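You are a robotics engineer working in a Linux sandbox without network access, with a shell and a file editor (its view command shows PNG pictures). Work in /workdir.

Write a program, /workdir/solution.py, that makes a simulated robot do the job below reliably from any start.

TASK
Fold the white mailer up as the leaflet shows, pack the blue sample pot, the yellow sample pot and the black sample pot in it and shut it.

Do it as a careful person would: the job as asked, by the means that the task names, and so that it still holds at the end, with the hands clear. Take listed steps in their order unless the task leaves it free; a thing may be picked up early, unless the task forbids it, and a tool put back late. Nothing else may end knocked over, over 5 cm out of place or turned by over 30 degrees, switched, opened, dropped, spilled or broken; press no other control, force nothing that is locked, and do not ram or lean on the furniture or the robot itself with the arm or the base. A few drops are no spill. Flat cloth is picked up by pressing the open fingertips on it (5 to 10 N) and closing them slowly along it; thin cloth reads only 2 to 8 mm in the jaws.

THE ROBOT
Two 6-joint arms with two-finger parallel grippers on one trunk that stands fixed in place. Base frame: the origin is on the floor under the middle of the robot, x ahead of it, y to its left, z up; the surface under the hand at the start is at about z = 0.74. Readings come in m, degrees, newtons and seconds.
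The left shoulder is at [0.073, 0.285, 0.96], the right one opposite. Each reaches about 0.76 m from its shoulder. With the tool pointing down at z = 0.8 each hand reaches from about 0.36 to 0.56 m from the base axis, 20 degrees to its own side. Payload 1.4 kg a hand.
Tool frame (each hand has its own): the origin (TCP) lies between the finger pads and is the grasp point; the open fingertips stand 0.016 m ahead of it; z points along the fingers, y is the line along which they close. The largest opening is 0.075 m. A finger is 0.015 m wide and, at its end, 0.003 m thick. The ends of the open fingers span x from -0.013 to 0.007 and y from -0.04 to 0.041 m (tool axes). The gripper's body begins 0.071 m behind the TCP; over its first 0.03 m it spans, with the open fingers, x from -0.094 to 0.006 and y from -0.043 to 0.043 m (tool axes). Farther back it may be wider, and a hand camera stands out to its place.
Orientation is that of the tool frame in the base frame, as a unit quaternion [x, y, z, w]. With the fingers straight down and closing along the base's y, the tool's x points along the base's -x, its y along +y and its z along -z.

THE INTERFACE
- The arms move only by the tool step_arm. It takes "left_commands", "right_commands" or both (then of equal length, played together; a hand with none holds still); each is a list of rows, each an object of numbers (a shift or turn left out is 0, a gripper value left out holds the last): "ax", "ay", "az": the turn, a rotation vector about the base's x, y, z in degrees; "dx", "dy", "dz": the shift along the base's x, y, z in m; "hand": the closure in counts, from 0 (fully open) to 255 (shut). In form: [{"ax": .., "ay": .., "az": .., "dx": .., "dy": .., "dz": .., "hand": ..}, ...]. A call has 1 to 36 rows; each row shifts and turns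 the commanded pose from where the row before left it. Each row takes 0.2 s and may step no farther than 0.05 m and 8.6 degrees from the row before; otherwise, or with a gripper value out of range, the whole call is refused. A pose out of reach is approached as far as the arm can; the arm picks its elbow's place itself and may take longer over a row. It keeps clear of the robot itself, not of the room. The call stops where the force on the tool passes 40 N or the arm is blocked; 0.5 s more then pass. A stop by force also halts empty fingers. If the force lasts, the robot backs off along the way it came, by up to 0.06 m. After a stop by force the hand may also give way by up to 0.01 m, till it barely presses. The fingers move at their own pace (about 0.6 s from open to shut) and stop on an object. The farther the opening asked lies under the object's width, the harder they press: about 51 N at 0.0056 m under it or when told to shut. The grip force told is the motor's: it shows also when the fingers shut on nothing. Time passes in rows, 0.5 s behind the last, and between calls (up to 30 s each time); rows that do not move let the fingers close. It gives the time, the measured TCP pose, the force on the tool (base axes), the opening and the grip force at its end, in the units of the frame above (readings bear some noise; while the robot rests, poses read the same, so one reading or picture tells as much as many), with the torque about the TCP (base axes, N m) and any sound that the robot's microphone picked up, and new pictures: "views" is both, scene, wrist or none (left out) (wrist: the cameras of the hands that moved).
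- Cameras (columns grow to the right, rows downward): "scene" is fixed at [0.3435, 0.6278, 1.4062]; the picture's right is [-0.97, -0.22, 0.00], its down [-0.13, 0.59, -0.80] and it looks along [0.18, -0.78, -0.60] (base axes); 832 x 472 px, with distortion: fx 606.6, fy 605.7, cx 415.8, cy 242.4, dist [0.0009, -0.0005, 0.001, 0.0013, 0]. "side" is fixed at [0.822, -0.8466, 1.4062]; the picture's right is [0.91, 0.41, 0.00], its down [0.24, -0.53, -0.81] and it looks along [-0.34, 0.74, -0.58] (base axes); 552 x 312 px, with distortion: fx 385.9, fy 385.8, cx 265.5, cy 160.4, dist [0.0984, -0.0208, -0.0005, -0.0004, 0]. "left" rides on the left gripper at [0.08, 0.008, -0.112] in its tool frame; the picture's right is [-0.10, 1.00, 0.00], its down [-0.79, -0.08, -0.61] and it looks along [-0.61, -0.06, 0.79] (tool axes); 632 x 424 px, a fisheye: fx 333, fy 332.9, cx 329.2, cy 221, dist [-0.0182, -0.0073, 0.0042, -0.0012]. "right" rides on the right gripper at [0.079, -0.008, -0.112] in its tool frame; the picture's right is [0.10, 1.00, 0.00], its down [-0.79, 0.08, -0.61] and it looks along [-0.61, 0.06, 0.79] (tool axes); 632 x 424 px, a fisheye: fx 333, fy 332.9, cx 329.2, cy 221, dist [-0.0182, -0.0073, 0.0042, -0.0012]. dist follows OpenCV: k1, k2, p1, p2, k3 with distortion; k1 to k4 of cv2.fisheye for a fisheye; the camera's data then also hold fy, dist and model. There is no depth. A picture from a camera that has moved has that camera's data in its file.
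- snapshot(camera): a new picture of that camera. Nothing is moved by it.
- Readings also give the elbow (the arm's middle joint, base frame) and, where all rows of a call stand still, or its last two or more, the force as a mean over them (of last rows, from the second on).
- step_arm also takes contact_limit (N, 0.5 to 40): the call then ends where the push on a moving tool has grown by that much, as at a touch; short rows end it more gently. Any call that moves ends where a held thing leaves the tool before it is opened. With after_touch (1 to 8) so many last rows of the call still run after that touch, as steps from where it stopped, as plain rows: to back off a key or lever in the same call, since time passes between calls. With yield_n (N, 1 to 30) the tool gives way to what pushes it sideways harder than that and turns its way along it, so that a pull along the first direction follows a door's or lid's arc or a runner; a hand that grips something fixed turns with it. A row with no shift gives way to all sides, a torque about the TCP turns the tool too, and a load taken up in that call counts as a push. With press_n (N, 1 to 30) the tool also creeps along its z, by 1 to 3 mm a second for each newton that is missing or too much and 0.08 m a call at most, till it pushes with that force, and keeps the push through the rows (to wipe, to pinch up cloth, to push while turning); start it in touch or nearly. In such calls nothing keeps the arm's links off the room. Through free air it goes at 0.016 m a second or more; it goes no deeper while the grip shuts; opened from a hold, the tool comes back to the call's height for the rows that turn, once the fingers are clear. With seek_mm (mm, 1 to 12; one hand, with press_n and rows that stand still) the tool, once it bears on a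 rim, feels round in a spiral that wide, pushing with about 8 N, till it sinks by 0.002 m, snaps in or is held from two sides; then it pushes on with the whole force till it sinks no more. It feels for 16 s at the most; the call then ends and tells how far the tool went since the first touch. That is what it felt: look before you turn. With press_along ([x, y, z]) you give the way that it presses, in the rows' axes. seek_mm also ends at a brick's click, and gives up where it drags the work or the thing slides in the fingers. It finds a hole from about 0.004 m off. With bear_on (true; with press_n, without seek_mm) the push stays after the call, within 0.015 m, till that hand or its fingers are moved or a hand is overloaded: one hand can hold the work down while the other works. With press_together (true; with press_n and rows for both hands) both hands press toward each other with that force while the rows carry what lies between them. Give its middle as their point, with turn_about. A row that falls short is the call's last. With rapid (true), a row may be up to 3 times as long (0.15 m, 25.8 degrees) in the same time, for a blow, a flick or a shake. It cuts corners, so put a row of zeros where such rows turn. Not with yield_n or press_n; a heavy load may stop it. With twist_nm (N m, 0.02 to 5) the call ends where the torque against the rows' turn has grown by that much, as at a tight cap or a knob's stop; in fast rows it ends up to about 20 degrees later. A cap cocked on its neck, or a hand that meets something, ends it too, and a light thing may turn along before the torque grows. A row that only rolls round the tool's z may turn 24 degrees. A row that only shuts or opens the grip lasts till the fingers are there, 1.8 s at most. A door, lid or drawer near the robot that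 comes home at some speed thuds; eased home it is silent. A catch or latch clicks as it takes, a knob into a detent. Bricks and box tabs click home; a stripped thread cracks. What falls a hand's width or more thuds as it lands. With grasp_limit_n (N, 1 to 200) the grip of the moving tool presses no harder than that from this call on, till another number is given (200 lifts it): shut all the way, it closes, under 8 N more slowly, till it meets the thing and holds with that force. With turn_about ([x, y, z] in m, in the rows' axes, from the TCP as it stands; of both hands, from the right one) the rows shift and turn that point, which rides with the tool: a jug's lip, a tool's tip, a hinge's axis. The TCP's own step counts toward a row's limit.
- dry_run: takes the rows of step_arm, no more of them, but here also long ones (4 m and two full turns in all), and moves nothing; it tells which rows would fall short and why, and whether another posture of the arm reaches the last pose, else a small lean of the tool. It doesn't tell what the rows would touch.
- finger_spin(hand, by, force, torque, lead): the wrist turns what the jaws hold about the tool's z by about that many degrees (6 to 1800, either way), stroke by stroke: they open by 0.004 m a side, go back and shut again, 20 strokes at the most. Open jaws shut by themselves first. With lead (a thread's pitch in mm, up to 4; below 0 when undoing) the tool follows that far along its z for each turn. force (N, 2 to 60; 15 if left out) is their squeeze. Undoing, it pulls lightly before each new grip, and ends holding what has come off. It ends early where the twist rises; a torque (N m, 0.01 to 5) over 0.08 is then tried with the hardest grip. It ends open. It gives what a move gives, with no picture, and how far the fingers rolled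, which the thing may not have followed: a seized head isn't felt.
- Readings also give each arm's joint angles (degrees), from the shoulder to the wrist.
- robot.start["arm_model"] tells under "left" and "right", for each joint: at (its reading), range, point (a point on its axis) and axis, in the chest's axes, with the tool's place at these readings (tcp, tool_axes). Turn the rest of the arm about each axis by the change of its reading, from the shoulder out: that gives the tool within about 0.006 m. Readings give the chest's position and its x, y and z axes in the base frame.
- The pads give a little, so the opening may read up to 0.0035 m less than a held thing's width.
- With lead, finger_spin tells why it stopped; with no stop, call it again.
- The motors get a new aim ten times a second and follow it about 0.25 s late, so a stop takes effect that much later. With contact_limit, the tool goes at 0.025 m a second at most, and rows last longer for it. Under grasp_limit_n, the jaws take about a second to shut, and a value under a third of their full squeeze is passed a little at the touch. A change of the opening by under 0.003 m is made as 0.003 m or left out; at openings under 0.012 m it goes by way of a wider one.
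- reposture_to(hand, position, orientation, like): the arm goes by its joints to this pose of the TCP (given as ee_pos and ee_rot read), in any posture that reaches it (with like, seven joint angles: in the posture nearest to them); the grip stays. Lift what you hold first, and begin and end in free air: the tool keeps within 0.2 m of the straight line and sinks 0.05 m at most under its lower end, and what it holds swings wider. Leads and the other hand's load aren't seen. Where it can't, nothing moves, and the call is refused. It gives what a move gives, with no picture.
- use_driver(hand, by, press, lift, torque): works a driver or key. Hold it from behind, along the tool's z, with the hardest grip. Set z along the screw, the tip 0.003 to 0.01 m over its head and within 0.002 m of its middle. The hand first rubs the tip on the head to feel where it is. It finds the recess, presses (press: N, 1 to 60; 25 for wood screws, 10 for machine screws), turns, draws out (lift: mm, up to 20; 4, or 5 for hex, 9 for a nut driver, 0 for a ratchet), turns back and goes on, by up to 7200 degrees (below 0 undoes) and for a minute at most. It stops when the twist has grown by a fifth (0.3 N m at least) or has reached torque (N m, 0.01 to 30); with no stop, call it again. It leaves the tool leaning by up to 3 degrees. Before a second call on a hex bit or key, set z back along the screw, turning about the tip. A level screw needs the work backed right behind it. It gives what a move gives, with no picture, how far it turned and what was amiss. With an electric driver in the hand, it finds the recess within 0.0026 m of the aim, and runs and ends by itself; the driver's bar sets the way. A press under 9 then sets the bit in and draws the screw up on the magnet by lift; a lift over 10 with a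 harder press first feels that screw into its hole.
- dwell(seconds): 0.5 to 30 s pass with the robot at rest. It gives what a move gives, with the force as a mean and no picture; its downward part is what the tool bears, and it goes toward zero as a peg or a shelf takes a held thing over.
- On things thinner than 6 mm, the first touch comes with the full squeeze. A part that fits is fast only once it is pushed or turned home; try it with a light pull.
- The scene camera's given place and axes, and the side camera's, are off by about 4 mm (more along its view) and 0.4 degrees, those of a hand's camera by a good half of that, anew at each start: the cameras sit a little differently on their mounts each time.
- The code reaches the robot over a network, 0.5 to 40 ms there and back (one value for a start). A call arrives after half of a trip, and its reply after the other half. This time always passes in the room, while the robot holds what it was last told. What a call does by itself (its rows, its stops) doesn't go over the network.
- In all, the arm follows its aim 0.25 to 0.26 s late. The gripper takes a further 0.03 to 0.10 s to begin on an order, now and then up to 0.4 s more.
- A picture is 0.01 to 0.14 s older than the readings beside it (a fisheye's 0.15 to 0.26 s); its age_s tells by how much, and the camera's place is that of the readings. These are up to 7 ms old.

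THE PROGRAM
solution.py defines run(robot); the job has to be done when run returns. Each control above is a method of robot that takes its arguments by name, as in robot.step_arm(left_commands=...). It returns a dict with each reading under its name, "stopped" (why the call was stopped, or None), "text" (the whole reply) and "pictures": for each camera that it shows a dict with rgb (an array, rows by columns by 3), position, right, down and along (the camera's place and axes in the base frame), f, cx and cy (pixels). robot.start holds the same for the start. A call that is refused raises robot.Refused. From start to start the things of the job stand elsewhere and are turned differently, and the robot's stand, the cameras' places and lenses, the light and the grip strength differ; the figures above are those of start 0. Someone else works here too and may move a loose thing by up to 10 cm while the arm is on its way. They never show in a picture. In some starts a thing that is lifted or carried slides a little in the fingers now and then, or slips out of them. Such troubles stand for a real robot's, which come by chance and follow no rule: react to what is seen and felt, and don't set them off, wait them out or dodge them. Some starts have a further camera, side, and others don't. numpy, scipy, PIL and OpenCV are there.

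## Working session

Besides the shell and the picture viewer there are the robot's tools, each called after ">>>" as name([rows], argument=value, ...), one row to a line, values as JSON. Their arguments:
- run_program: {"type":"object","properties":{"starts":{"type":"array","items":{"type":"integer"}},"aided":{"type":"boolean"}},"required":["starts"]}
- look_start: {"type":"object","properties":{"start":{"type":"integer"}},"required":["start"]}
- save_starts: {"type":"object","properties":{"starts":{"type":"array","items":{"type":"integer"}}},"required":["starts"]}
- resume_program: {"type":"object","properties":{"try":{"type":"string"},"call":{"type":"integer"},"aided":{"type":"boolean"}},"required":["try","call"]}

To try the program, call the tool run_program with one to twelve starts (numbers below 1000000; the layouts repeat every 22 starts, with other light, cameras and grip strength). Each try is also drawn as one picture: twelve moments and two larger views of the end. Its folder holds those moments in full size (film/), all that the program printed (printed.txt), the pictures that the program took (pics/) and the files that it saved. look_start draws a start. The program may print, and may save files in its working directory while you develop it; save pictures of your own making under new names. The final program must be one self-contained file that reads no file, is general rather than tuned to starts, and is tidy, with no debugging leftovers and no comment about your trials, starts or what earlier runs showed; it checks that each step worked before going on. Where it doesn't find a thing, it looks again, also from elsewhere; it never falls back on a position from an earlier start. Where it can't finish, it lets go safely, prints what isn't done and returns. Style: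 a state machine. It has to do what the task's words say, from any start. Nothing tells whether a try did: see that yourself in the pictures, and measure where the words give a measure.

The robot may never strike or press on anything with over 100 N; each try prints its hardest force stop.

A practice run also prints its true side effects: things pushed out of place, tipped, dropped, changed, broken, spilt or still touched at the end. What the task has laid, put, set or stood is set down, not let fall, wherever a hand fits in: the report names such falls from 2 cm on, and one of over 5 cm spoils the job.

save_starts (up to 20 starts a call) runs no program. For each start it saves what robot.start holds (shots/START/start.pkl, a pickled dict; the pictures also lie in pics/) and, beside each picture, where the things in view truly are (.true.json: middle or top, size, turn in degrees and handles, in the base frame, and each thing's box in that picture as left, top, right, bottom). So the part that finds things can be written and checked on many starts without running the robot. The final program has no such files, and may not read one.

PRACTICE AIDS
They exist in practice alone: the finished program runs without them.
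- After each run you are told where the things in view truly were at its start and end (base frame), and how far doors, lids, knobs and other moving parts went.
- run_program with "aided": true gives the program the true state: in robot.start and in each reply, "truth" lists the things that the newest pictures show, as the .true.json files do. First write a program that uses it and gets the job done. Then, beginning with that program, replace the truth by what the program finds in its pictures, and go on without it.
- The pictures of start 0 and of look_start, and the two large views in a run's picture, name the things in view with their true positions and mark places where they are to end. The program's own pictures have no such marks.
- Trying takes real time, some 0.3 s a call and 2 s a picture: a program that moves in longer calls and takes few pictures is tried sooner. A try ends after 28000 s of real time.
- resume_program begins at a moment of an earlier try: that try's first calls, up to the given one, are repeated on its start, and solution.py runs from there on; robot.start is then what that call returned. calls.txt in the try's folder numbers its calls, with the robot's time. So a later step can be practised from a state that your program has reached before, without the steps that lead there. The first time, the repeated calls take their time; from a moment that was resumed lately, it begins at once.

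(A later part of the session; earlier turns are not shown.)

View /tmp/t123.png

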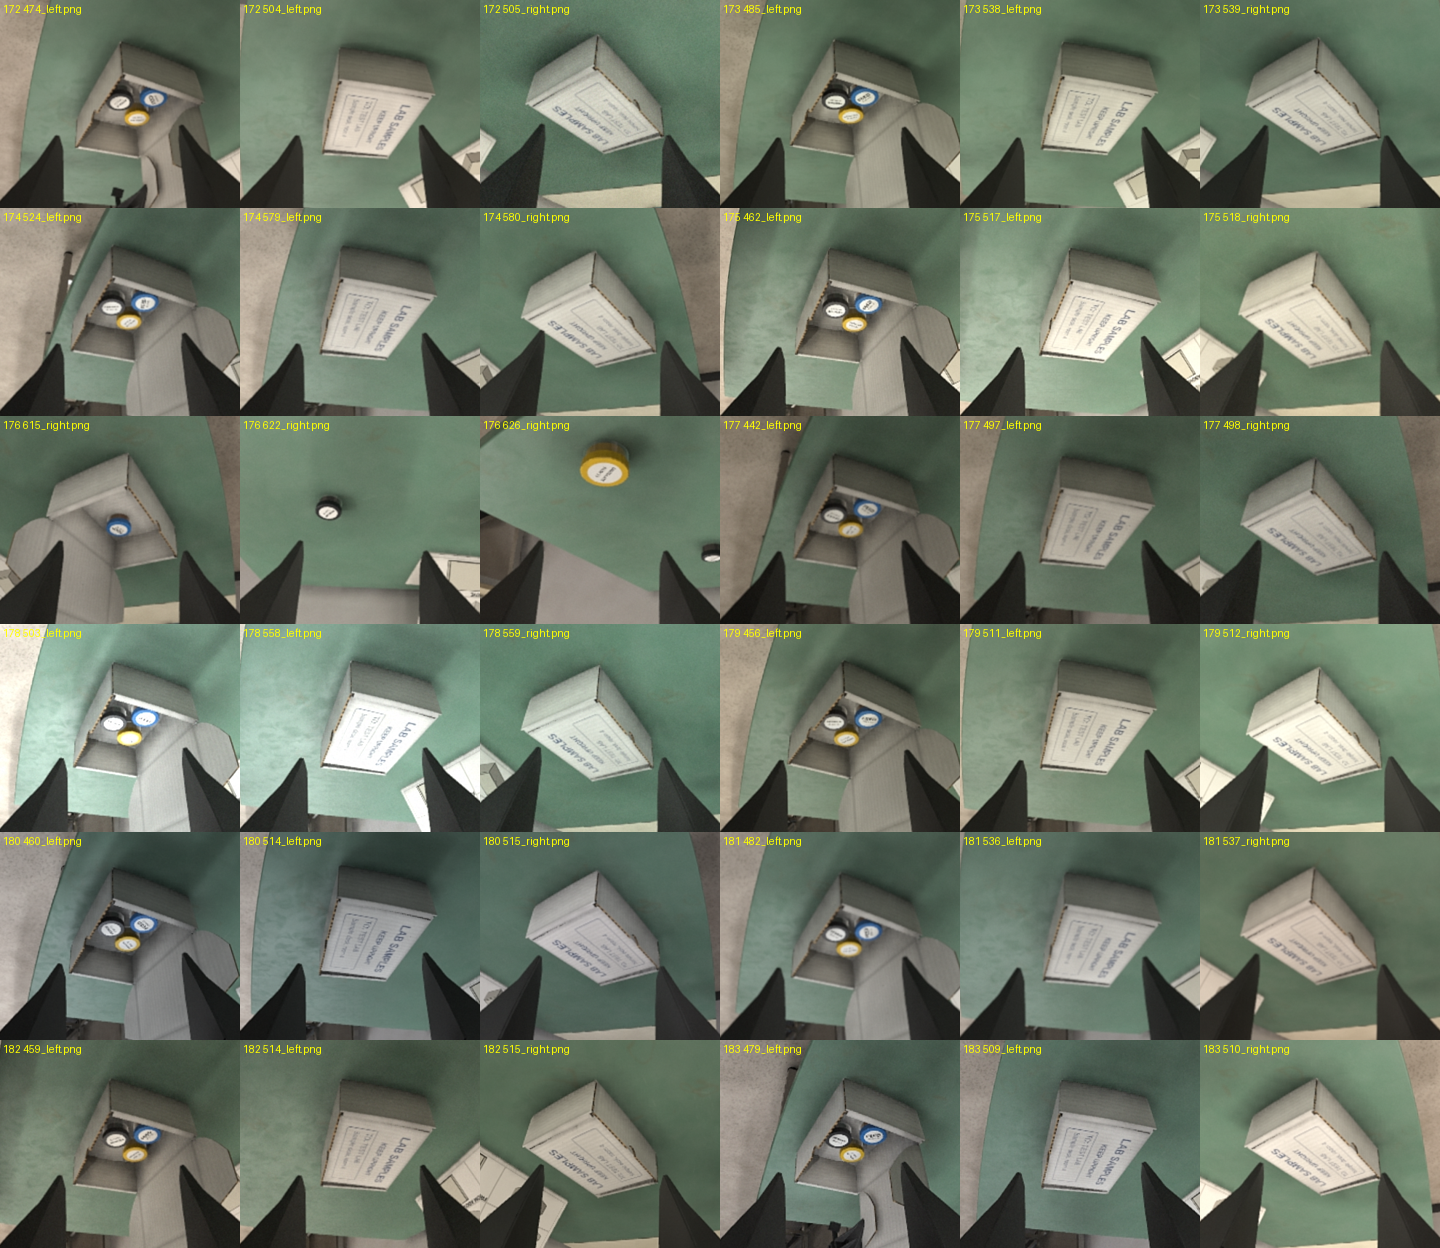

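View /tmp/t127.png

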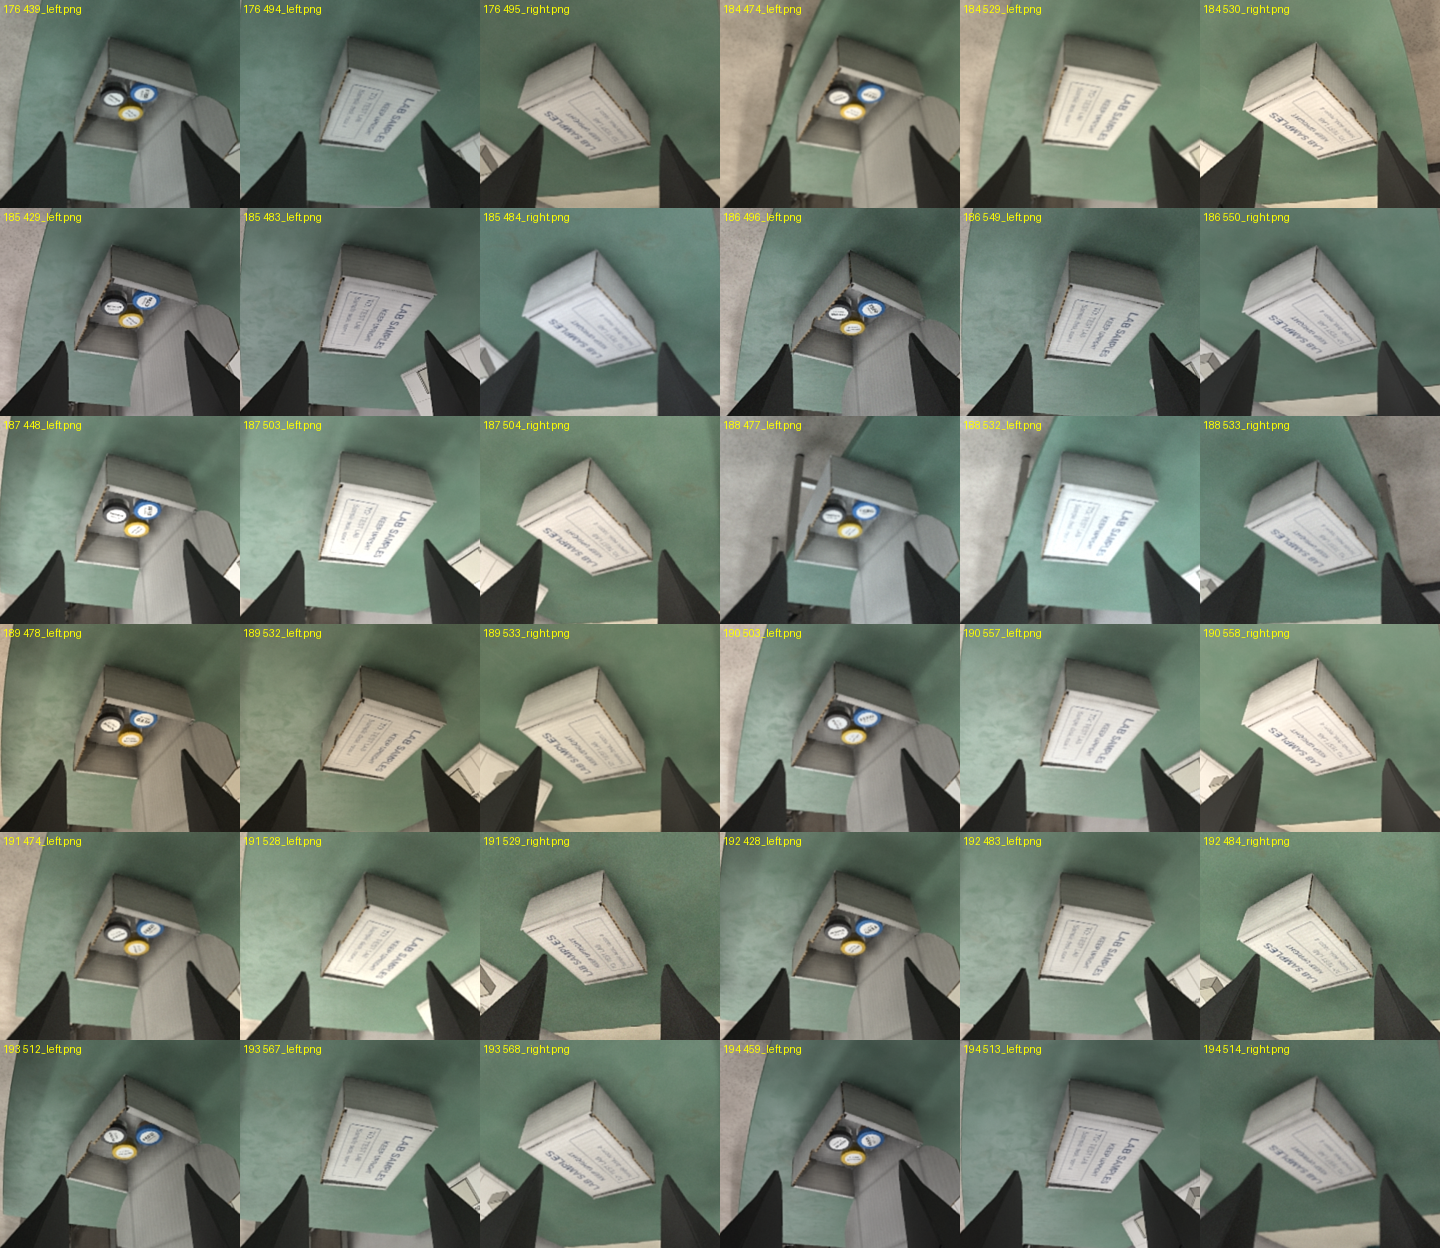

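>>> run_program(starts=[195,196,197,198,199,200,201,202,203,204,205,206])

```text
start 195: the program ran to its end; ended at 879 s after 479 calls; force stops 0; side effects: none; picture: runs/128_start195/film.png
truly, at the start (base frame, m): white mailer middle [0.394, -0.077, 0.741], turned -58.0 degrees; blue sample pot middle [0.426, 0.182, 0.752], turned 51.0 degrees; white mailer inside top [0.397, -0.074, 0.743], turned -58.0 degrees; yellow sample pot middle [0.3, -0.312, 0.752], turned 85.0 degrees; black sample pot middle [0.354, -0.438, 0.752], turned 166.0 degrees; white mailer left front ear middle [0.254, -0.025, 0.741], turned to -0.0 degrees (shut 90.0, open 0.0); white mailer left outer wall middle [0.328, 0.03, 0.741], turned to 0.0 degrees (shut 90.0, open 0.0); white mailer left wall top middle [0.31, 0.059, 0.741], turned to 0.0 degrees (shut 90.0, open 0.0); white mailer right front ear middle [0.378, -0.225, 0.741], turned to -0.0 degrees (shut 90.0, open 0.0); white mailer left inner wall middle [0.291, 0.088, 0.741], turned to 0.0 degrees (shut 90.0, open 0.0); white mailer front wall middle [0.315, -0.126, 0.741], turned to 0.0 degrees (shut 90.0, open 0.0); white mailer left back ear middle [0.41, 0.072, 0.741], turned to 0.0 degrees (shut 90.0, open 0.0); white mailer right wall top middle [0.479, -0.212, 0.741], turned to 0.0 degrees (shut 90.0, open 0.0); white mailer right inner wall middle [0.497, -0.241, 0.741], turned to 0.0 degrees (shut 90.0, open 0.0); white mailer right outer wall middle [0.46, -0.183, 0.741], turned to 0.0 degrees (shut 90.0, open 0.0); white mailer back wall middle [0.473, -0.027, 0.741], turned to -0.0 degrees (shut 90.0, open 0.0)
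truly, at the end (base frame, m): white mailer middle [0.458, 0.048, 0.741], turned -82.0 degrees; blue sample pot middle [0.471, 0.078, 0.755], turned 80.0 degrees; white mailer inside top [0.462, 0.049, 0.743], turned -82.0 degrees; yellow sample pot middle [0.482, 0.02, 0.755], turned 127.0 degrees; black sample pot middle [0.428, 0.042, 0.755], turned -144.0 degrees; white mailer left wall top middle [0.446, 0.137, 0.805], turned to 79.9 degrees (shut 90.0, open 0.0); white mailer left outer wall middle [0.445, 0.141, 0.773], turned to 89.6 degrees (shut 90.0, open 0.0); white mailer left inner wall middle [0.446, 0.134, 0.775], turned to 99.3 degrees (shut 90.0, open 0.0); white mailer left lid wing middle [0.448, 0.124, 0.779], turned to 103.2 degrees (shut 90.0, open 0.0); white mailer left back ear middle [0.479, 0.142, 0.771], turned to 89.6 degrees (shut 90.0, open 0.0); white mailer lid middle [0.458, 0.048, 0.802], turned to 91.1 degrees (shut 90.0, open 0.0); white mailer front wall middle [0.397, 0.039, 0.773], turned to 89.2 degrees (shut 90.0, open 0.0); white mailer tuck flap middle [0.4, 0.04, 0.772], turned to 88.5 degrees (shut 90.0, open 0.0); white mailer right wall top middle [0.471, -0.041, 0.805], turned to 81.1 degrees (shut 90.0, open 0.0); white mailer right outer wall middle [0.471, -0.045, 0.773], turned to 89.6 degrees (shut 90.0, open 0.0); white mailer back wall middle [0.518, 0.057, 0.773], turned to 91.1 degrees (shut 90.0, open 0.0)
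truly, parts that move: white mailer left front ear turns from 90 (shut) to 0 (open) degrees: -0 at the start, -22.6 to 146.6 on the way, 89.5 at the end; white mailer left outer wall turns from 90 (shut) to 0 (open) degrees: 0 at the start, 0 to 90.4 on the way, 89.6 at the end; white mailer left wall top turns from 90 (shut) to 0 (open) degrees: 0 at the start, -0.1 to 98.3 on the way, 79.9 at the end; white mailer right front ear turns from 90 (shut) to 0 (open) degrees: -0 at the start, -22.6 to 149.6 on the way, 89.5 at the end; white mailer left inner wall turns from 90 (shut) to 0 (open) degrees: 0 at the start, 0 to 109.7 on the way, 99.3 at the end; white mailer front wall turns from 90 (shut) to 0 (open) degrees: 0 at the start, 0 to 146.2 on the way, 89.2 at the end; white mailer left back ear turns from 90 (shut) to 0 (open) degrees: 0 at the start, 0 to 153.2 on the way, 89.6 at the end; white mailer right wall top turns from 90 (shut) to 0 (open) degrees: 0 at the start, 0 to 98 on the way, 81.1 at the end
clear_pots: the pot slipped out
The mailer is folded, packed and shut.

start 196: the program ran to its end; ended at 953 s after 529 calls; force stops 1, the hardest at 40 N; side effects: none; picture: runs/128_start196/film.png
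truly, at the start (base frame, m): white mailer middle [0.555, 0.092, 0.741], turned 79.0 degrees; blue sample pot middle [0.473, 0.446, 0.752], turned 128.0 degrees; white mailer inside top [0.551, 0.093, 0.743], turned 79.0 degrees; yellow sample pot middle [0.563, -0.227, 0.752], turned -98.0 degrees; black sample pot middle [0.657, -0.267, 0.752], turned 25.0 degrees; white mailer lid middle [0.374, 0.127, 0.741], turned to -0.0 degrees (shut 90.0, open 0.0); white mailer tuck flap middle [0.288, 0.144, 0.741], turned to -0.0 degrees (shut 90.0, open 0.0); white mailer right lid wing middle [0.393, 0.231, 0.741], turned to 0.0 degrees (shut 90.0, open 0.0); white mailer back wall middle [0.463, 0.11, 0.741], turned to -0.0 degrees (shut 90.0, open 0.0); white mailer left lid wing middle [0.353, 0.024, 0.741], turned to 0.0 degrees (shut 90.0, open 0.0); white mailer right back ear middle [0.487, 0.225, 0.741], turned to 0.0 degrees (shut 90.0, open 0.0); white mailer left back ear middle [0.442, -0.006, 0.741], turned to 0.0 degrees (shut 90.0, open 0.0); white mailer right outer wall middle [0.579, 0.215, 0.741], turned to 0.0 degrees (shut 90.0, open 0.0); white mailer right wall top middle [0.585, 0.249, 0.741], turned to 0.0 degrees (shut 90.0, open 0.0); white mailer left outer wall middle [0.531, -0.031, 0.741], turned to 0.0 degrees (shut 90.0, open 0.0); white mailer right inner wall middle [0.592, 0.282, 0.741], turned to 0.0 degrees (shut 90.0, open 0.0)
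truly, at the end (base frame, m): white mailer middle [0.447, 0.044, 0.741], turned -82.0 degrees; blue sample pot middle [0.464, 0.074, 0.755], turned 117.0 degrees; white mailer inside top [0.451, 0.045, 0.743], turned -82.0 degrees; yellow sample pot middle [0.465, 0.017, 0.755], turned -103.0 degrees; black sample pot middle [0.42, 0.04, 0.755], turned 32.0 degrees; white mailer left wall top middle [0.435, 0.134, 0.805], turned to 81.6 degrees (shut 90.0, open 0.0); white mailer left front ear middle [0.401, 0.129, 0.772], turned to 89.5 degrees (shut 90.0, open 0.0); white mailer left outer wall middle [0.434, 0.137, 0.773], turned to 89.6 degrees (shut 90.0, open 0.0); white mailer left inner wall middle [0.435, 0.13, 0.774], turned to 97.7 degrees (shut 90.0, open 0.0); white mailer left lid wing middle [0.437, 0.12, 0.779], turned to 103.2 degrees (shut 90.0, open 0.0); white mailer left back ear middle [0.468, 0.138, 0.771], turned to 89.6 degrees (shut 90.0, open 0.0); white mailer lid middle [0.447, 0.044, 0.802], turned to 91.0 degrees (shut 90.0, open 0.0); white mailer front wall middle [0.385, 0.036, 0.773], turned to 89.2 degrees (shut 90.0, open 0.0); white mailer tuck flap middle [0.388, 0.036, 0.772], turned to 88.6 degrees (shut 90.0, open 0.0); white mailer right front ear middle [0.425, -0.05, 0.772], turned to 89.5 degrees (shut 90.0, open 0.0); white mailer right wall top middle [0.459, -0.045, 0.805], turned to 82.4 degrees (shut 90.0, open 0.0)
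truly, parts that move: white mailer lid turns from 90 (shut) to 0 (open) degrees: -0 at the start, -1 to 91 on the way, 91 at the end; white mailer tuck flap turns from 90 (shut) to 0 (open) degrees: -0 at the start, -0 to 115.2 on the way, 88.6 at the end; white mailer right lid wing turns from 90 (shut) to 0 (open) degrees: 0 at the start, -1.7 to 172 on the way, 103.3 at the end; white mailer back wall turns from 90 (shut) to 0 (open) degrees: -0 at the start, -0.3 to 91.2 on the way, 91.2 at the end; white mailer left lid wing turns from 90 (shut) to 0 (open) degrees: 0 at the start, 0 to 172 on the way, 103.2 at the end; white mailer right back ear turns from 90 (shut) to 0 (open) degrees: 0 at the start, 0 to 153.6 on the way, 89.6 at the end; white mailer left back ear turns from 90 (shut) to 0 (open) degrees: 0 at the start, 0 to 154.2 on the way, 89.6 at the end; white mailer right outer wall turns from 90 (shut) to 0 (open) degrees: 0 at the start, 0 to 90.4 on the way, 89.6 at the end
raise_front_wall: stopped in row 2 (right hand): the force on the tool passed its limit at 40 N (the readings are from after the stop); the commanded pose is now the measured one
The mailer is folded, packed and shut.

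start 197: the program ran to its end; ended at 818 s after 450 calls; force stops 0; side effects: none; picture: runs/128_start197/film.png
truly, at the start (base frame, m): white mailer middle [0.446, -0.058, 0.741], turned 4.0 degrees; blue sample pot middle [0.27, 0.347, 0.752], turned 133.0 degrees; white mailer inside top [0.445, -0.054, 0.743], turned 4.0 degrees; yellow sample pot middle [0.394, -0.329, 0.752], turned -12.0 degrees; black sample pot middle [0.429, -0.26, 0.752], turned -172.0 degrees; white mailer left lid wing middle [0.329, 0.12, 0.741], turned to 0.0 degrees (shut 90.0, open 0.0); white mailer left back ear middle [0.323, 0.026, 0.741], turned to 0.0 degrees (shut 90.0, open 0.0); white mailer lid middle [0.434, 0.126, 0.741], turned to -0.0 degrees (shut 90.0, open 0.0); white mailer back wall middle [0.44, 0.035, 0.741], turned to -0.0 degrees (shut 90.0, open 0.0); white mailer left outer wall middle [0.321, -0.066, 0.741], turned to 0.0 degrees (shut 90.0, open 0.0); white mailer left wall top middle [0.286, -0.068, 0.741], turned to 0.0 degrees (shut 90.0, open 0.0); white mailer left front ear middle [0.334, -0.157, 0.741], turned to -0.0 degrees (shut 90.0, open 0.0); white mailer left inner wall middle [0.252, -0.07, 0.741], turned to 0.0 degrees (shut 90.0, open 0.0); white mailer tuck flap middle [0.429, 0.213, 0.741], turned to -0.0 degrees (shut 90.0, open 0.0); white mailer front wall middle [0.452, -0.151, 0.741], turned to 0.0 degrees (shut 90.0, open 0.0); white mailer right lid wing middle [0.539, 0.134, 0.741], turned to 0.0 degrees (shut 90.0, open 0.0)
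truly, at the end (base frame, m): white mailer middle [0.441, 0.049, 0.741], turned -82.0 degrees; blue sample pot middle [0.458, 0.08, 0.755], turned 99.0 degrees; white mailer inside top [0.445, 0.049, 0.743], turned -82.0 degrees; yellow sample pot middle [0.463, 0.025, 0.755], turned -1.0 degrees; black sample pot middle [0.414, 0.047, 0.755], turned -169.0 degrees; white mailer left wall top middle [0.429, 0.138, 0.805], turned to 81.6 degrees (shut 90.0, open 0.0); white mailer left front ear middle [0.395, 0.134, 0.772], turned to 89.5 degrees (shut 90.0, open 0.0); white mailer left outer wall middle [0.429, 0.142, 0.773], turned to 89.6 degrees (shut 90.0, open 0.0); white mailer left inner wall middle [0.43, 0.135, 0.774], turned to 97.6 degrees (shut 90.0, open 0.0); white mailer left lid wing middle [0.431, 0.125, 0.779], turned to 103.2 degrees (shut 90.0, open 0.0); white mailer left back ear middle [0.463, 0.143, 0.771], turned to 89.6 degrees (shut 90.0, open 0.0); white mailer lid middle [0.441, 0.049, 0.802], turned to 91.0 degrees (shut 90.0, open 0.0); white mailer front wall middle [0.38, 0.041, 0.773], turned to 89.2 degrees (shut 90.0, open 0.0); white mailer tuck flap middle [0.383, 0.041, 0.772], turned to 88.6 degrees (shut 90.0, open 0.0); white mailer right front ear middle [0.419, -0.045, 0.772], turned to 89.6 degrees (shut 90.0, open 0.0); white mailer right wall top middle [0.453, -0.04, 0.805], turned to 79.4 degrees (shut 90.0, open 0.0)
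truly, parts that move: white mailer left lid wing turns from 90 (shut) to 0 (open) degrees: 0 at the start, 0 to 172 on the way, 103.2 at the end; white mailer left back ear turns from 90 (shut) to 0 (open) degrees: 0 at the start, 0 to 153.9 on the way, 89.6 at the end; white mailer lid turns from 90 (shut) to 0 (open) degrees: -0 at the start, -0.5 to 91 on the way, 91 at the end; white mailer back wall turns from 90 (shut) to 0 (open) degrees: -0 at the start, -0.5 to 91.2 on the way, 91.2 at the end; white mailer left outer wall turns from 90 (shut) to 0 (open) degrees: 0 at the start, 0 to 90.4 on the way, 89.6 at the end; white mailer left wall top turns from 90 (shut) to 0 (open) degrees: 0 at the start, 0 to 98.2 on the way, 81.6 at the end; white mailer left front ear turns from 90 (shut) to 0 (open) degrees: -0 at the start, -28.3 to 150.6 on the way, 89.5 at the end; white mailer left inner wall turns from 90 (shut) to 0 (open) degrees: 0 at the start, 0 to 110.3 on the way, 97.6 at the end
The mailer is folded, packed and shut.

start 198: the program ran to its end; ended at 816 s after 443 calls; force stops 0; side effects: none; picture: runs/128_start198/film.png
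truly, at the start (base frame, m): white mailer middle [0.417, -0.103, 0.741], turned 61.0 degrees; blue sample pot middle [0.444, 0.148, 0.752], turned -98.0 degrees; white mailer inside top [0.414, -0.101, 0.743], turned 61.0 degrees; yellow sample pot middle [0.41, -0.456, 0.752], turned -54.0 degrees; black sample pot middle [0.498, -0.32, 0.752], turned -34.0 degrees; white mailer right lid wing middle [0.305, 0.079, 0.741], turned to 0.0 degrees (shut 90.0, open 0.0); white mailer lid middle [0.255, -0.015, 0.741], turned to -0.0 degrees (shut 90.0, open 0.0); white mailer tuck flap middle [0.178, 0.027, 0.741], turned to -0.0 degrees (shut 90.0, open 0.0); white mailer right back ear middle [0.393, 0.044, 0.741], turned to 0.0 degrees (shut 90.0, open 0.0); white mailer back wall middle [0.336, -0.058, 0.741], turned to -0.0 degrees (shut 90.0, open 0.0); white mailer left lid wing middle [0.204, -0.107, 0.741], turned to 0.0 degrees (shut 90.0, open 0.0); white mailer right outer wall middle [0.477, 0.007, 0.741], turned to 0.0 degrees (shut 90.0, open 0.0); white mailer left back ear middle [0.281, -0.162, 0.741], turned to 0.0 degrees (shut 90.0, open 0.0); white mailer right wall top middle [0.494, 0.038, 0.741], turned to 0.0 degrees (shut 90.0, open 0.0); white mailer right inner wall middle [0.51, 0.068, 0.741], turned to 0.0 degrees (shut 90.0, open 0.0); white mailer left outer wall middle [0.358, -0.213, 0.741], turned to 0.0 degrees (shut 90.0, open 0.0)
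truly, at the end (base frame, m): white mailer middle [0.441, 0.066, 0.741], turned -80.0 degrees; blue sample pot middle [0.451, 0.095, 0.755], turned -63.0 degrees; white mailer inside top [0.445, 0.066, 0.743], turned -80.0 degrees; yellow sample pot middle [0.466, 0.04, 0.755], turned -18.0 degrees; black sample pot middle [0.417, 0.06, 0.755], turned -21.0 degrees; white mailer left wall top middle [0.425, 0.155, 0.805], turned to 81.4 degrees (shut 90.0, open 0.0); white mailer left front ear middle [0.391, 0.148, 0.772], turned to 89.5 degrees (shut 90.0, open 0.0); white mailer left outer wall middle [0.425, 0.158, 0.773], turned to 89.6 degrees (shut 90.0, open 0.0); white mailer left inner wall middle [0.426, 0.151, 0.775], turned to 97.9 degrees (shut 90.0, open 0.0); white mailer left lid wing middle [0.428, 0.141, 0.779], turned to 103.2 degrees (shut 90.0, open 0.0); white mailer left back ear middle [0.458, 0.16, 0.771], turned to 89.6 degrees (shut 90.0, open 0.0); white mailer lid middle [0.441, 0.066, 0.802], turned to 91.0 degrees (shut 90.0, open 0.0); white mailer front wall middle [0.38, 0.055, 0.773], turned to 89.2 degrees (shut 90.0, open 0.0); white mailer tuck flap middle [0.383, 0.055, 0.772], turned to 88.6 degrees (shut 90.0, open 0.0); white mailer right front ear middle [0.423, -0.029, 0.772], turned to 89.5 degrees (shut 90.0, open 0.0); white mailer right wall top middle [0.457, -0.023, 0.805], turned to 81.0 degrees (shut 90.0, open 0.0)
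truly, parts that move: white mailer right lid wing turns from 90 (shut) to 0 (open) degrees: 0 at the start, -2 to 172 on the way, 103.3 at the end; white mailer lid turns from 90 (shut) to 0 (open) degrees: -0 at the start, -2.1 to 91 on the way, 91 at the end; white mailer tuck flap turns from 90 (shut) to 0 (open) degrees: -0 at the start, -0 to 115.2 on the way, 88.6 at the end; white mailer right back ear turns from 90 (shut) to 0 (open) degrees: 0 at the start, 0 to 153.4 on the way, 89.6 at the end; white mailer back wall turns from 90 (shut) to 0 (open) degrees: -0 at the start, -0.4 to 91.2 on the way, 91.2 at the end; white mailer left lid wing turns from 90 (shut) to 0 (open) degrees: 0 at the start, 0 to 172 on the way, 103.2 at the end; white mailer right outer wall turns from 90 (shut) to 0 (open) degrees: 0 at the start, 0 to 90.4 on the way, 89.6 at the end; white mailer left back ear turns from 90 (shut) to 0 (open) degrees: 0 at the start, 0 to 153.7 on the way, 89.6 at the end
The mailer is folded, packed and shut.

start 199: the program ran to its end; ended at 858 s after 466 calls; force stops 1, the hardest at 40 N; side effects: none; picture: runs/128_start199/film.png
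truly, at the start (base frame, m): white mailer middle [0.452, 0.123, 0.741], turned -71.0 degrees; blue sample pot middle [0.558, 0.372, 0.752], turned -11.0 degrees; white mailer inside top [0.456, 0.124, 0.743], turned -71.0 degrees; yellow sample pot middle [0.564, -0.135, 0.752], turned 113.0 degrees; black sample pot middle [0.472, -0.194, 0.752], turned -176.0 degrees; white mailer left wall top middle [0.399, 0.274, 0.741], turned to 0.0 degrees (shut 90.0, open 0.0); white mailer left front ear middle [0.326, 0.203, 0.741], turned to -0.0 degrees (shut 90.0, open 0.0); white mailer left outer wall middle [0.41, 0.241, 0.741], turned to 0.0 degrees (shut 90.0, open 0.0); white mailer left inner wall middle [0.387, 0.306, 0.741], turned to 0.0 degrees (shut 90.0, open 0.0); white mailer left back ear middle [0.499, 0.264, 0.741], turned to 0.0 degrees (shut 90.0, open 0.0); white mailer front wall middle [0.365, 0.092, 0.741], turned to 0.0 degrees (shut 90.0, open 0.0); white mailer back wall middle [0.54, 0.154, 0.741], turned to -0.0 degrees (shut 90.0, open 0.0); white mailer left lid wing middle [0.592, 0.284, 0.741], turned to 0.0 degrees (shut 90.0, open 0.0); white mailer right front ear middle [0.405, -0.018, 0.741], turned to -0.0 degrees (shut 90.0, open 0.0); white mailer lid middle [0.626, 0.184, 0.741], turned to -0.0 degrees (shut 90.0, open 0.0); white mailer right outer wall middle [0.494, 0.005, 0.741], turned to 0.0 degrees (shut 90.0, open 0.0)
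truly, at the end (base frame, m): white mailer middle [0.447, 0.07, 0.741], turned -80.0 degrees; blue sample pot middle [0.461, 0.102, 0.755], turned -7.0 degrees; yellow sample pot middle [0.471, 0.045, 0.755], turned 104.0 degrees; black sample pot middle [0.424, 0.062, 0.755], turned -179.0 degrees; white mailer left wall top middle [0.432, 0.159, 0.805], turned to 80.0 degrees (shut 90.0, open 0.0); white mailer left front ear middle [0.398, 0.153, 0.772], turned to 89.5 degrees (shut 90.0, open 0.0); white mailer left outer wall middle [0.432, 0.162, 0.773], turned to 89.6 degrees (shut 90.0, open 0.0); white mailer left inner wall middle [0.433, 0.155, 0.775], turned to 99.2 degrees (shut 90.0, open 0.0); white mailer left lid wing middle [0.435, 0.145, 0.779], turned to 103.2 degrees (shut 90.0, open 0.0); white mailer left back ear middle [0.465, 0.164, 0.771], turned to 89.6 degrees (shut 90.0, open 0.0); white mailer lid middle [0.447, 0.07, 0.802], turned to 91.0 degrees (shut 90.0, open 0.0); white mailer front wall middle [0.386, 0.059, 0.773], turned to 89.2 degrees (shut 90.0, open 0.0); white mailer tuck flap middle [0.389, 0.06, 0.772], turned to 88.6 degrees (shut 90.0, open 0.0); white mailer right wall top middle [0.462, -0.019, 0.805], turned to 81.0 degrees (shut 90.0, open 0.0); white mailer back wall middle [0.507, 0.08, 0.773], turned to 91.2 degrees (shut 90.0, open 0.0); white mailer right outer wall middle [0.463, -0.023, 0.773], turned to 89.6 degrees (shut 90.0, open 0.0)
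truly, parts that move: white mailer left wall top turns from 90 (shut) to 0 (open) degrees: 0 at the start, -0.2 to 97.9 on the way, 80 at the end; white mailer left front ear turns from 90 (shut) to 0 (open) degrees: -0 at the start, -20.6 to 150.6 on the way, 89.5 at the end; white mailer left outer wall turns from 90 (shut) to 0 (open) degrees: 0 at the start, -0.1 to 90.4 on the way, 89.6 at the end; white mailer left inner wall turns from 90 (shut) to 0 (open) degrees: 0 at the start, -0.1 to 109.6 on the way, 99.2 at the end; white mailer left back ear turns from 90 (shut) to 0 (open) degrees: 0 at the start, 0 to 153.4 on the way, 89.6 at the end; white mailer front wall turns from 90 (shut) to 0 (open) degrees: 0 at the start, -0.3 to 145.4 on the way, 89.2 at the end; white mailer back wall turns from 90 (shut) to 0 (open) degrees: -0 at the start, -0.3 to 91.2 on the way, 91.2 at the end; white mailer left lid wing turns from 90 (shut) to 0 (open) degrees: 0 at the start, 0 to 172 on the way, 103.2 at the end
turn_blank: stopped in row 17 (right hand): the force on the tool passed its limit at 40 N (the readings are from after the stop); the commanded pose is now the measured one
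The mailer is folded, packed and shut.

start 200: the program ran to its end; ended at 941 s after 532 calls; force stops 1, the hardest at 40 N; side effects: none; picture: runs/128_start200/film.png
truly, at the start (base frame, m): white mailer middle [0.322, 0.065, 0.741], turned -87.0 degrees; blue sample pot middle [0.557, 0.288, 0.752], turned 170.0 degrees; white mailer inside top [0.326, 0.065, 0.743], turned -87.0 degrees; yellow sample pot middle [0.468, -0.166, 0.752], turned -47.0 degrees; black sample pot middle [0.586, -0.104, 0.752], turned 18.0 degrees; white mailer left outer wall middle [0.315, 0.189, 0.741], turned to 0.0 degrees (shut 90.0, open 0.0); white mailer left back ear middle [0.407, 0.187, 0.741], turned to 0.0 degrees (shut 90.0, open 0.0); white mailer left wall top middle [0.313, 0.224, 0.741], turned to 0.0 degrees (shut 90.0, open 0.0); white mailer left inner wall middle [0.311, 0.258, 0.741], turned to 0.0 degrees (shut 90.0, open 0.0); white mailer back wall middle [0.415, 0.07, 0.741], turned to -0.0 degrees (shut 90.0, open 0.0); white mailer left front ear middle [0.224, 0.177, 0.741], turned to -0.0 degrees (shut 90.0, open 0.0); white mailer left lid wing middle [0.501, 0.18, 0.741], turned to 0.0 degrees (shut 90.0, open 0.0); white mailer front wall middle [0.23, 0.059, 0.741], turned to 0.0 degrees (shut 90.0, open 0.0); white mailer lid middle [0.506, 0.075, 0.741], turned to -0.0 degrees (shut 90.0, open 0.0); white mailer right back ear middle [0.42, -0.047, 0.741], turned to 0.0 degrees (shut 90.0, open 0.0); white mailer right outer wall middle [0.329, -0.06, 0.741], turned to 0.0 degrees (shut 90.0, open 0.0)
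truly, at the end (base frame, m): white mailer middle [0.456, 0.039, 0.741], turned -86.0 degrees; blue sample pot middle [0.474, 0.071, 0.755], turned 177.0 degrees; white mailer inside top [0.46, 0.039, 0.743], turned -86.0 degrees; black sample pot middle [0.427, 0.036, 0.755], turned 2.0 degrees; white mailer left wall top middle [0.45, 0.129, 0.805], turned to 80.3 degrees (shut 90.0, open 0.0); white mailer left front ear middle [0.416, 0.127, 0.772], turned to 89.5 degrees (shut 90.0, open 0.0); white mailer left outer wall middle [0.45, 0.132, 0.773], turned to 89.6 degrees (shut 90.0, open 0.0); white mailer left inner wall middle [0.45, 0.125, 0.775], turned to 98.9 degrees (shut 90.0, open 0.0); white mailer left lid wing middle [0.451, 0.116, 0.779], turned to 103.2 degrees (shut 90.0, open 0.0); white mailer left back ear middle [0.483, 0.131, 0.771], turned to 89.6 degrees (shut 90.0, open 0.0); white mailer front wall middle [0.394, 0.035, 0.773], turned to 89.2 degrees (shut 90.0, open 0.0); white mailer tuck flap middle [0.397, 0.035, 0.772], turned to 88.6 degrees (shut 90.0, open 0.0); white mailer lid middle [0.456, 0.039, 0.802], turned to 91.0 degrees (shut 90.0, open 0.0); white mailer right front ear middle [0.428, -0.053, 0.772], turned to 89.5 degrees (shut 90.0, open 0.0); white mailer right wall top middle [0.462, -0.051, 0.805], turned to 81.2 degrees (shut 90.0, open 0.0); white mailer right outer wall middle [0.462, -0.054, 0.773], turned to 89.6 degrees (shut 90.0, open 0.0)
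truly, parts that move: white mailer left outer wall turns from 90 (shut) to 0 (open) degrees: 0 at the start, -0.3 to 90.4 on the way, 89.6 at the end; white mailer left back ear turns from 90 (shut) to 0 (open) degrees: 0 at the start, 0 to 153.5 on the way, 89.6 at the end; white mailer left wall top turns from 90 (shut) to 0 (open) degrees: 0 at the start, -0.1 to 98.2 on the way, 80.3 at the end; white mailer left inner wall turns from 90 (shut) to 0 (open) degrees: 0 at the start, 0 to 110.2 on the way, 98.9 at the end; white mailer back wall turns from 90 (shut) to 0 (open) degrees: -0 at the start, -0.5 to 91.2 on the way, 91.2 at the end; white mailer left front ear turns from 90 (shut) to 0 (open) degrees: -0 at the start, -27.5 to 151.4 on the way, 89.5 at the end; white mailer left lid wing turns from 90 (shut) to 0 (open) degrees: 0 at the start, 0 to 172 on the way, 103.2 at the end; white mailer front wall turns from 90 (shut) to 0 (open) degrees: 0 at the start, 0 to 147.8 on the way, 89.2 at the end
turn_blank: stopped in row 11 (left hand): the force on the tool passed its limit at 40 N (the readings are from after the stop); the commanded pose is now the measured one
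The mailer is folded, packed and shut.

start 201: the program ran to its end; ended at 891 s after 483 calls; force stops 0; side effects: none; picture: runs/128_start201/film.png
truly, at the start (base frame, m): white mailer middle [0.448, -0.006, 0.741], turned -110.0 degrees; blue sample pot middle [0.449, 0.297, 0.752], turned 18.0 degrees; white mailer inside top [0.452, -0.007, 0.743], turned -110.0 degrees; yellow sample pot middle [0.303, -0.274, 0.752], turned -103.0 degrees; black sample pot middle [0.512, -0.209, 0.752], turned 41.0 degrees; white mailer right front ear middle [0.322, -0.085, 0.741], turned to -0.0 degrees (shut 90.0, open 0.0); white mailer front wall middle [0.361, 0.026, 0.741], turned to 0.0 degrees (shut 90.0, open 0.0); white mailer right wall top middle [0.393, -0.156, 0.741], turned to 0.0 degrees (shut 90.0, open 0.0); white mailer right outer wall middle [0.405, -0.123, 0.741], turned to 0.0 degrees (shut 90.0, open 0.0); white mailer right inner wall middle [0.381, -0.188, 0.741], turned to 0.0 degrees (shut 90.0, open 0.0); white mailer left front ear middle [0.403, 0.136, 0.741], turned to -0.0 degrees (shut 90.0, open 0.0); white mailer left outer wall middle [0.491, 0.111, 0.741], turned to 0.0 degrees (shut 90.0, open 0.0); white mailer right back ear middle [0.494, -0.148, 0.741], turned to 0.0 degrees (shut 90.0, open 0.0); white mailer left wall top middle [0.503, 0.144, 0.741], turned to 0.0 degrees (shut 90.0, open 0.0); white mailer left inner wall middle [0.515, 0.176, 0.741], turned to 0.0 degrees (shut 90.0, open 0.0); white mailer back wall middle [0.536, -0.038, 0.741], turned to -0.0 degrees (shut 90.0, open 0.0)
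truly, at the end (base frame, m): white mailer middle [0.439, 0.042, 0.741], turned -80.0 degrees; blue sample pot middle [0.454, 0.078, 0.755], turned 28.0 degrees; white mailer inside top [0.443, 0.043, 0.743], turned -80.0 degrees; yellow sample pot middle [0.46, 0.018, 0.755], turned -101.0 degrees; black sample pot middle [0.414, 0.037, 0.755], turned 40.0 degrees; white mailer left wall top middle [0.424, 0.131, 0.805], turned to 80.4 degrees (shut 90.0, open 0.0); white mailer left front ear middle [0.39, 0.125, 0.772], turned to 89.5 degrees (shut 90.0, open 0.0); white mailer left outer wall middle [0.424, 0.134, 0.773], turned to 89.6 degrees (shut 90.0, open 0.0); white mailer left inner wall middle [0.425, 0.127, 0.775], turned to 98.8 degrees (shut 90.0, open 0.0); white mailer left lid wing middle [0.427, 0.118, 0.779], turned to 103.2 degrees (shut 90.0, open 0.0); white mailer left back ear middle [0.457, 0.136, 0.771], turned to 89.6 degrees (shut 90.0, open 0.0); white mailer lid middle [0.44, 0.042, 0.802], turned to 91.1 degrees (shut 90.0, open 0.0); white mailer front wall middle [0.378, 0.031, 0.773], turned to 89.2 degrees (shut 90.0, open 0.0); white mailer tuck flap middle [0.381, 0.032, 0.772], turned to 88.5 degrees (shut 90.0, open 0.0); white mailer right front ear middle [0.421, -0.053, 0.772], turned to 89.5 degrees (shut 90.0, open 0.0); white mailer right wall top middle [0.455, -0.047, 0.805], turned to 80.0 degrees (shut 90.0, open 0.0)
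truly, parts that move: white mailer right front ear turns from 90 (shut) to 0 (open) degrees: -0 at the start, -27.8 to 149.9 on the way, 89.5 at the end; white mailer front wall turns from 90 (shut) to 0 (open) degrees: 0 at the start, 0 to 148.4 on the way, 89.2 at the end; white mailer right wall top turns from 90 (shut) to 0 (open) degrees: 0 at the start, 0 to 98.1 on the way, 80 at the end; white mailer right outer wall turns from 90 (shut) to 0 (open) degrees: 0 at the start, 0 to 90.4 on the way, 89.6 at the end; white mailer right inner wall turns from 90 (shut) to 0 (open) degrees: 0 at the start, 0 to 110 on the way, 99.2 at the end; white mailer left front ear turns from 90 (shut) to 0 (open) degrees: -0 at the start, -27.8 to 151.1 on the way, 89.5 at the end; white mailer left outer wall turns from 90 (shut) to 0 (open) degrees: 0 at the start, 0 to 90.4 on the way, 89.6 at the end; white mailer right back ear turns from 90 (shut) to 0 (open) degrees: 0 at the start, 0 to 153.9 on the way, 89.6 at the end
The mailer is folded, packed and shut.

start 202: the program ran to its end; ended at 855 s after 467 calls; force stops 0; side effects: none; picture: runs/128_start202/film.png
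truly, at the start (base frame, m): white mailer middle [0.427, -0.021, 0.741], turned -105.0 degrees; blue sample pot middle [0.575, 0.373, 0.752], turned 164.0 degrees; white mailer inside top [0.431, -0.022, 0.743], turned -105.0 degrees; yellow sample pot middle [0.455, -0.353, 0.752], turned 140.0 degrees; black sample pot middle [0.515, -0.263, 0.752], turned 137.0 degrees; white mailer left front ear middle [0.369, 0.116, 0.741], turned to -0.0 degrees (shut 90.0, open 0.0); white mailer front wall middle [0.338, 0.003, 0.741], turned to 0.0 degrees (shut 90.0, open 0.0); white mailer left outer wall middle [0.459, 0.1, 0.741], turned to 0.0 degrees (shut 90.0, open 0.0); white mailer left wall top middle [0.468, 0.133, 0.741], turned to 0.0 degrees (shut 90.0, open 0.0); white mailer left inner wall middle [0.477, 0.166, 0.741], turned to 0.0 degrees (shut 90.0, open 0.0); white mailer right front ear middle [0.308, -0.111, 0.741], turned to -0.0 degrees (shut 90.0, open 0.0); white mailer left back ear middle [0.546, 0.069, 0.741], turned to 0.0 degrees (shut 90.0, open 0.0); white mailer back wall middle [0.517, -0.045, 0.741], turned to -0.0 degrees (shut 90.0, open 0.0); white mailer right outer wall middle [0.395, -0.142, 0.741], turned to 0.0 degrees (shut 90.0, open 0.0); white mailer right wall top middle [0.386, -0.176, 0.741], turned to 0.0 degrees (shut 90.0, open 0.0); white mailer right back ear middle [0.486, -0.158, 0.741], turned to 0.0 degrees (shut 90.0, open 0.0)
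truly, at the end (base frame, m): white mailer middle [0.45, 0.044, 0.741], turned -80.0 degrees; blue sample pot middle [0.465, 0.077, 0.755], turned 166.0 degrees; white mailer inside top [0.454, 0.044, 0.743], turned -80.0 degrees; yellow sample pot middle [0.472, 0.022, 0.755], turned 155.0 degrees; black sample pot middle [0.423, 0.04, 0.755], turned 146.0 degrees; white mailer left wall top middle [0.434, 0.132, 0.805], turned to 81.1 degrees (shut 90.0, open 0.0); white mailer left front ear middle [0.4, 0.126, 0.772], turned to 89.5 degrees (shut 90.0, open 0.0); white mailer left outer wall middle [0.434, 0.136, 0.773], turned to 89.6 degrees (shut 90.0, open 0.0); white mailer left inner wall middle [0.435, 0.129, 0.775], turned to 98.1 degrees (shut 90.0, open 0.0); white mailer left lid wing middle [0.437, 0.119, 0.779], turned to 103.2 degrees (shut 90.0, open 0.0); white mailer left back ear middle [0.467, 0.138, 0.771], turned to 89.6 degrees (shut 90.0, open 0.0); white mailer lid middle [0.451, 0.044, 0.802], turned to 91.1 degrees (shut 90.0, open 0.0); white mailer front wall middle [0.389, 0.033, 0.773], turned to 89.2 degrees (shut 90.0, open 0.0); white mailer tuck flap middle [0.392, 0.033, 0.772], turned to 88.5 degrees (shut 90.0, open 0.0); white mailer right front ear middle [0.432, -0.051, 0.772], turned to 89.5 degrees (shut 90.0, open 0.0); white mailer right wall top middle [0.466, -0.045, 0.805], turned to 81.5 degrees (shut 90.0, open 0.0)
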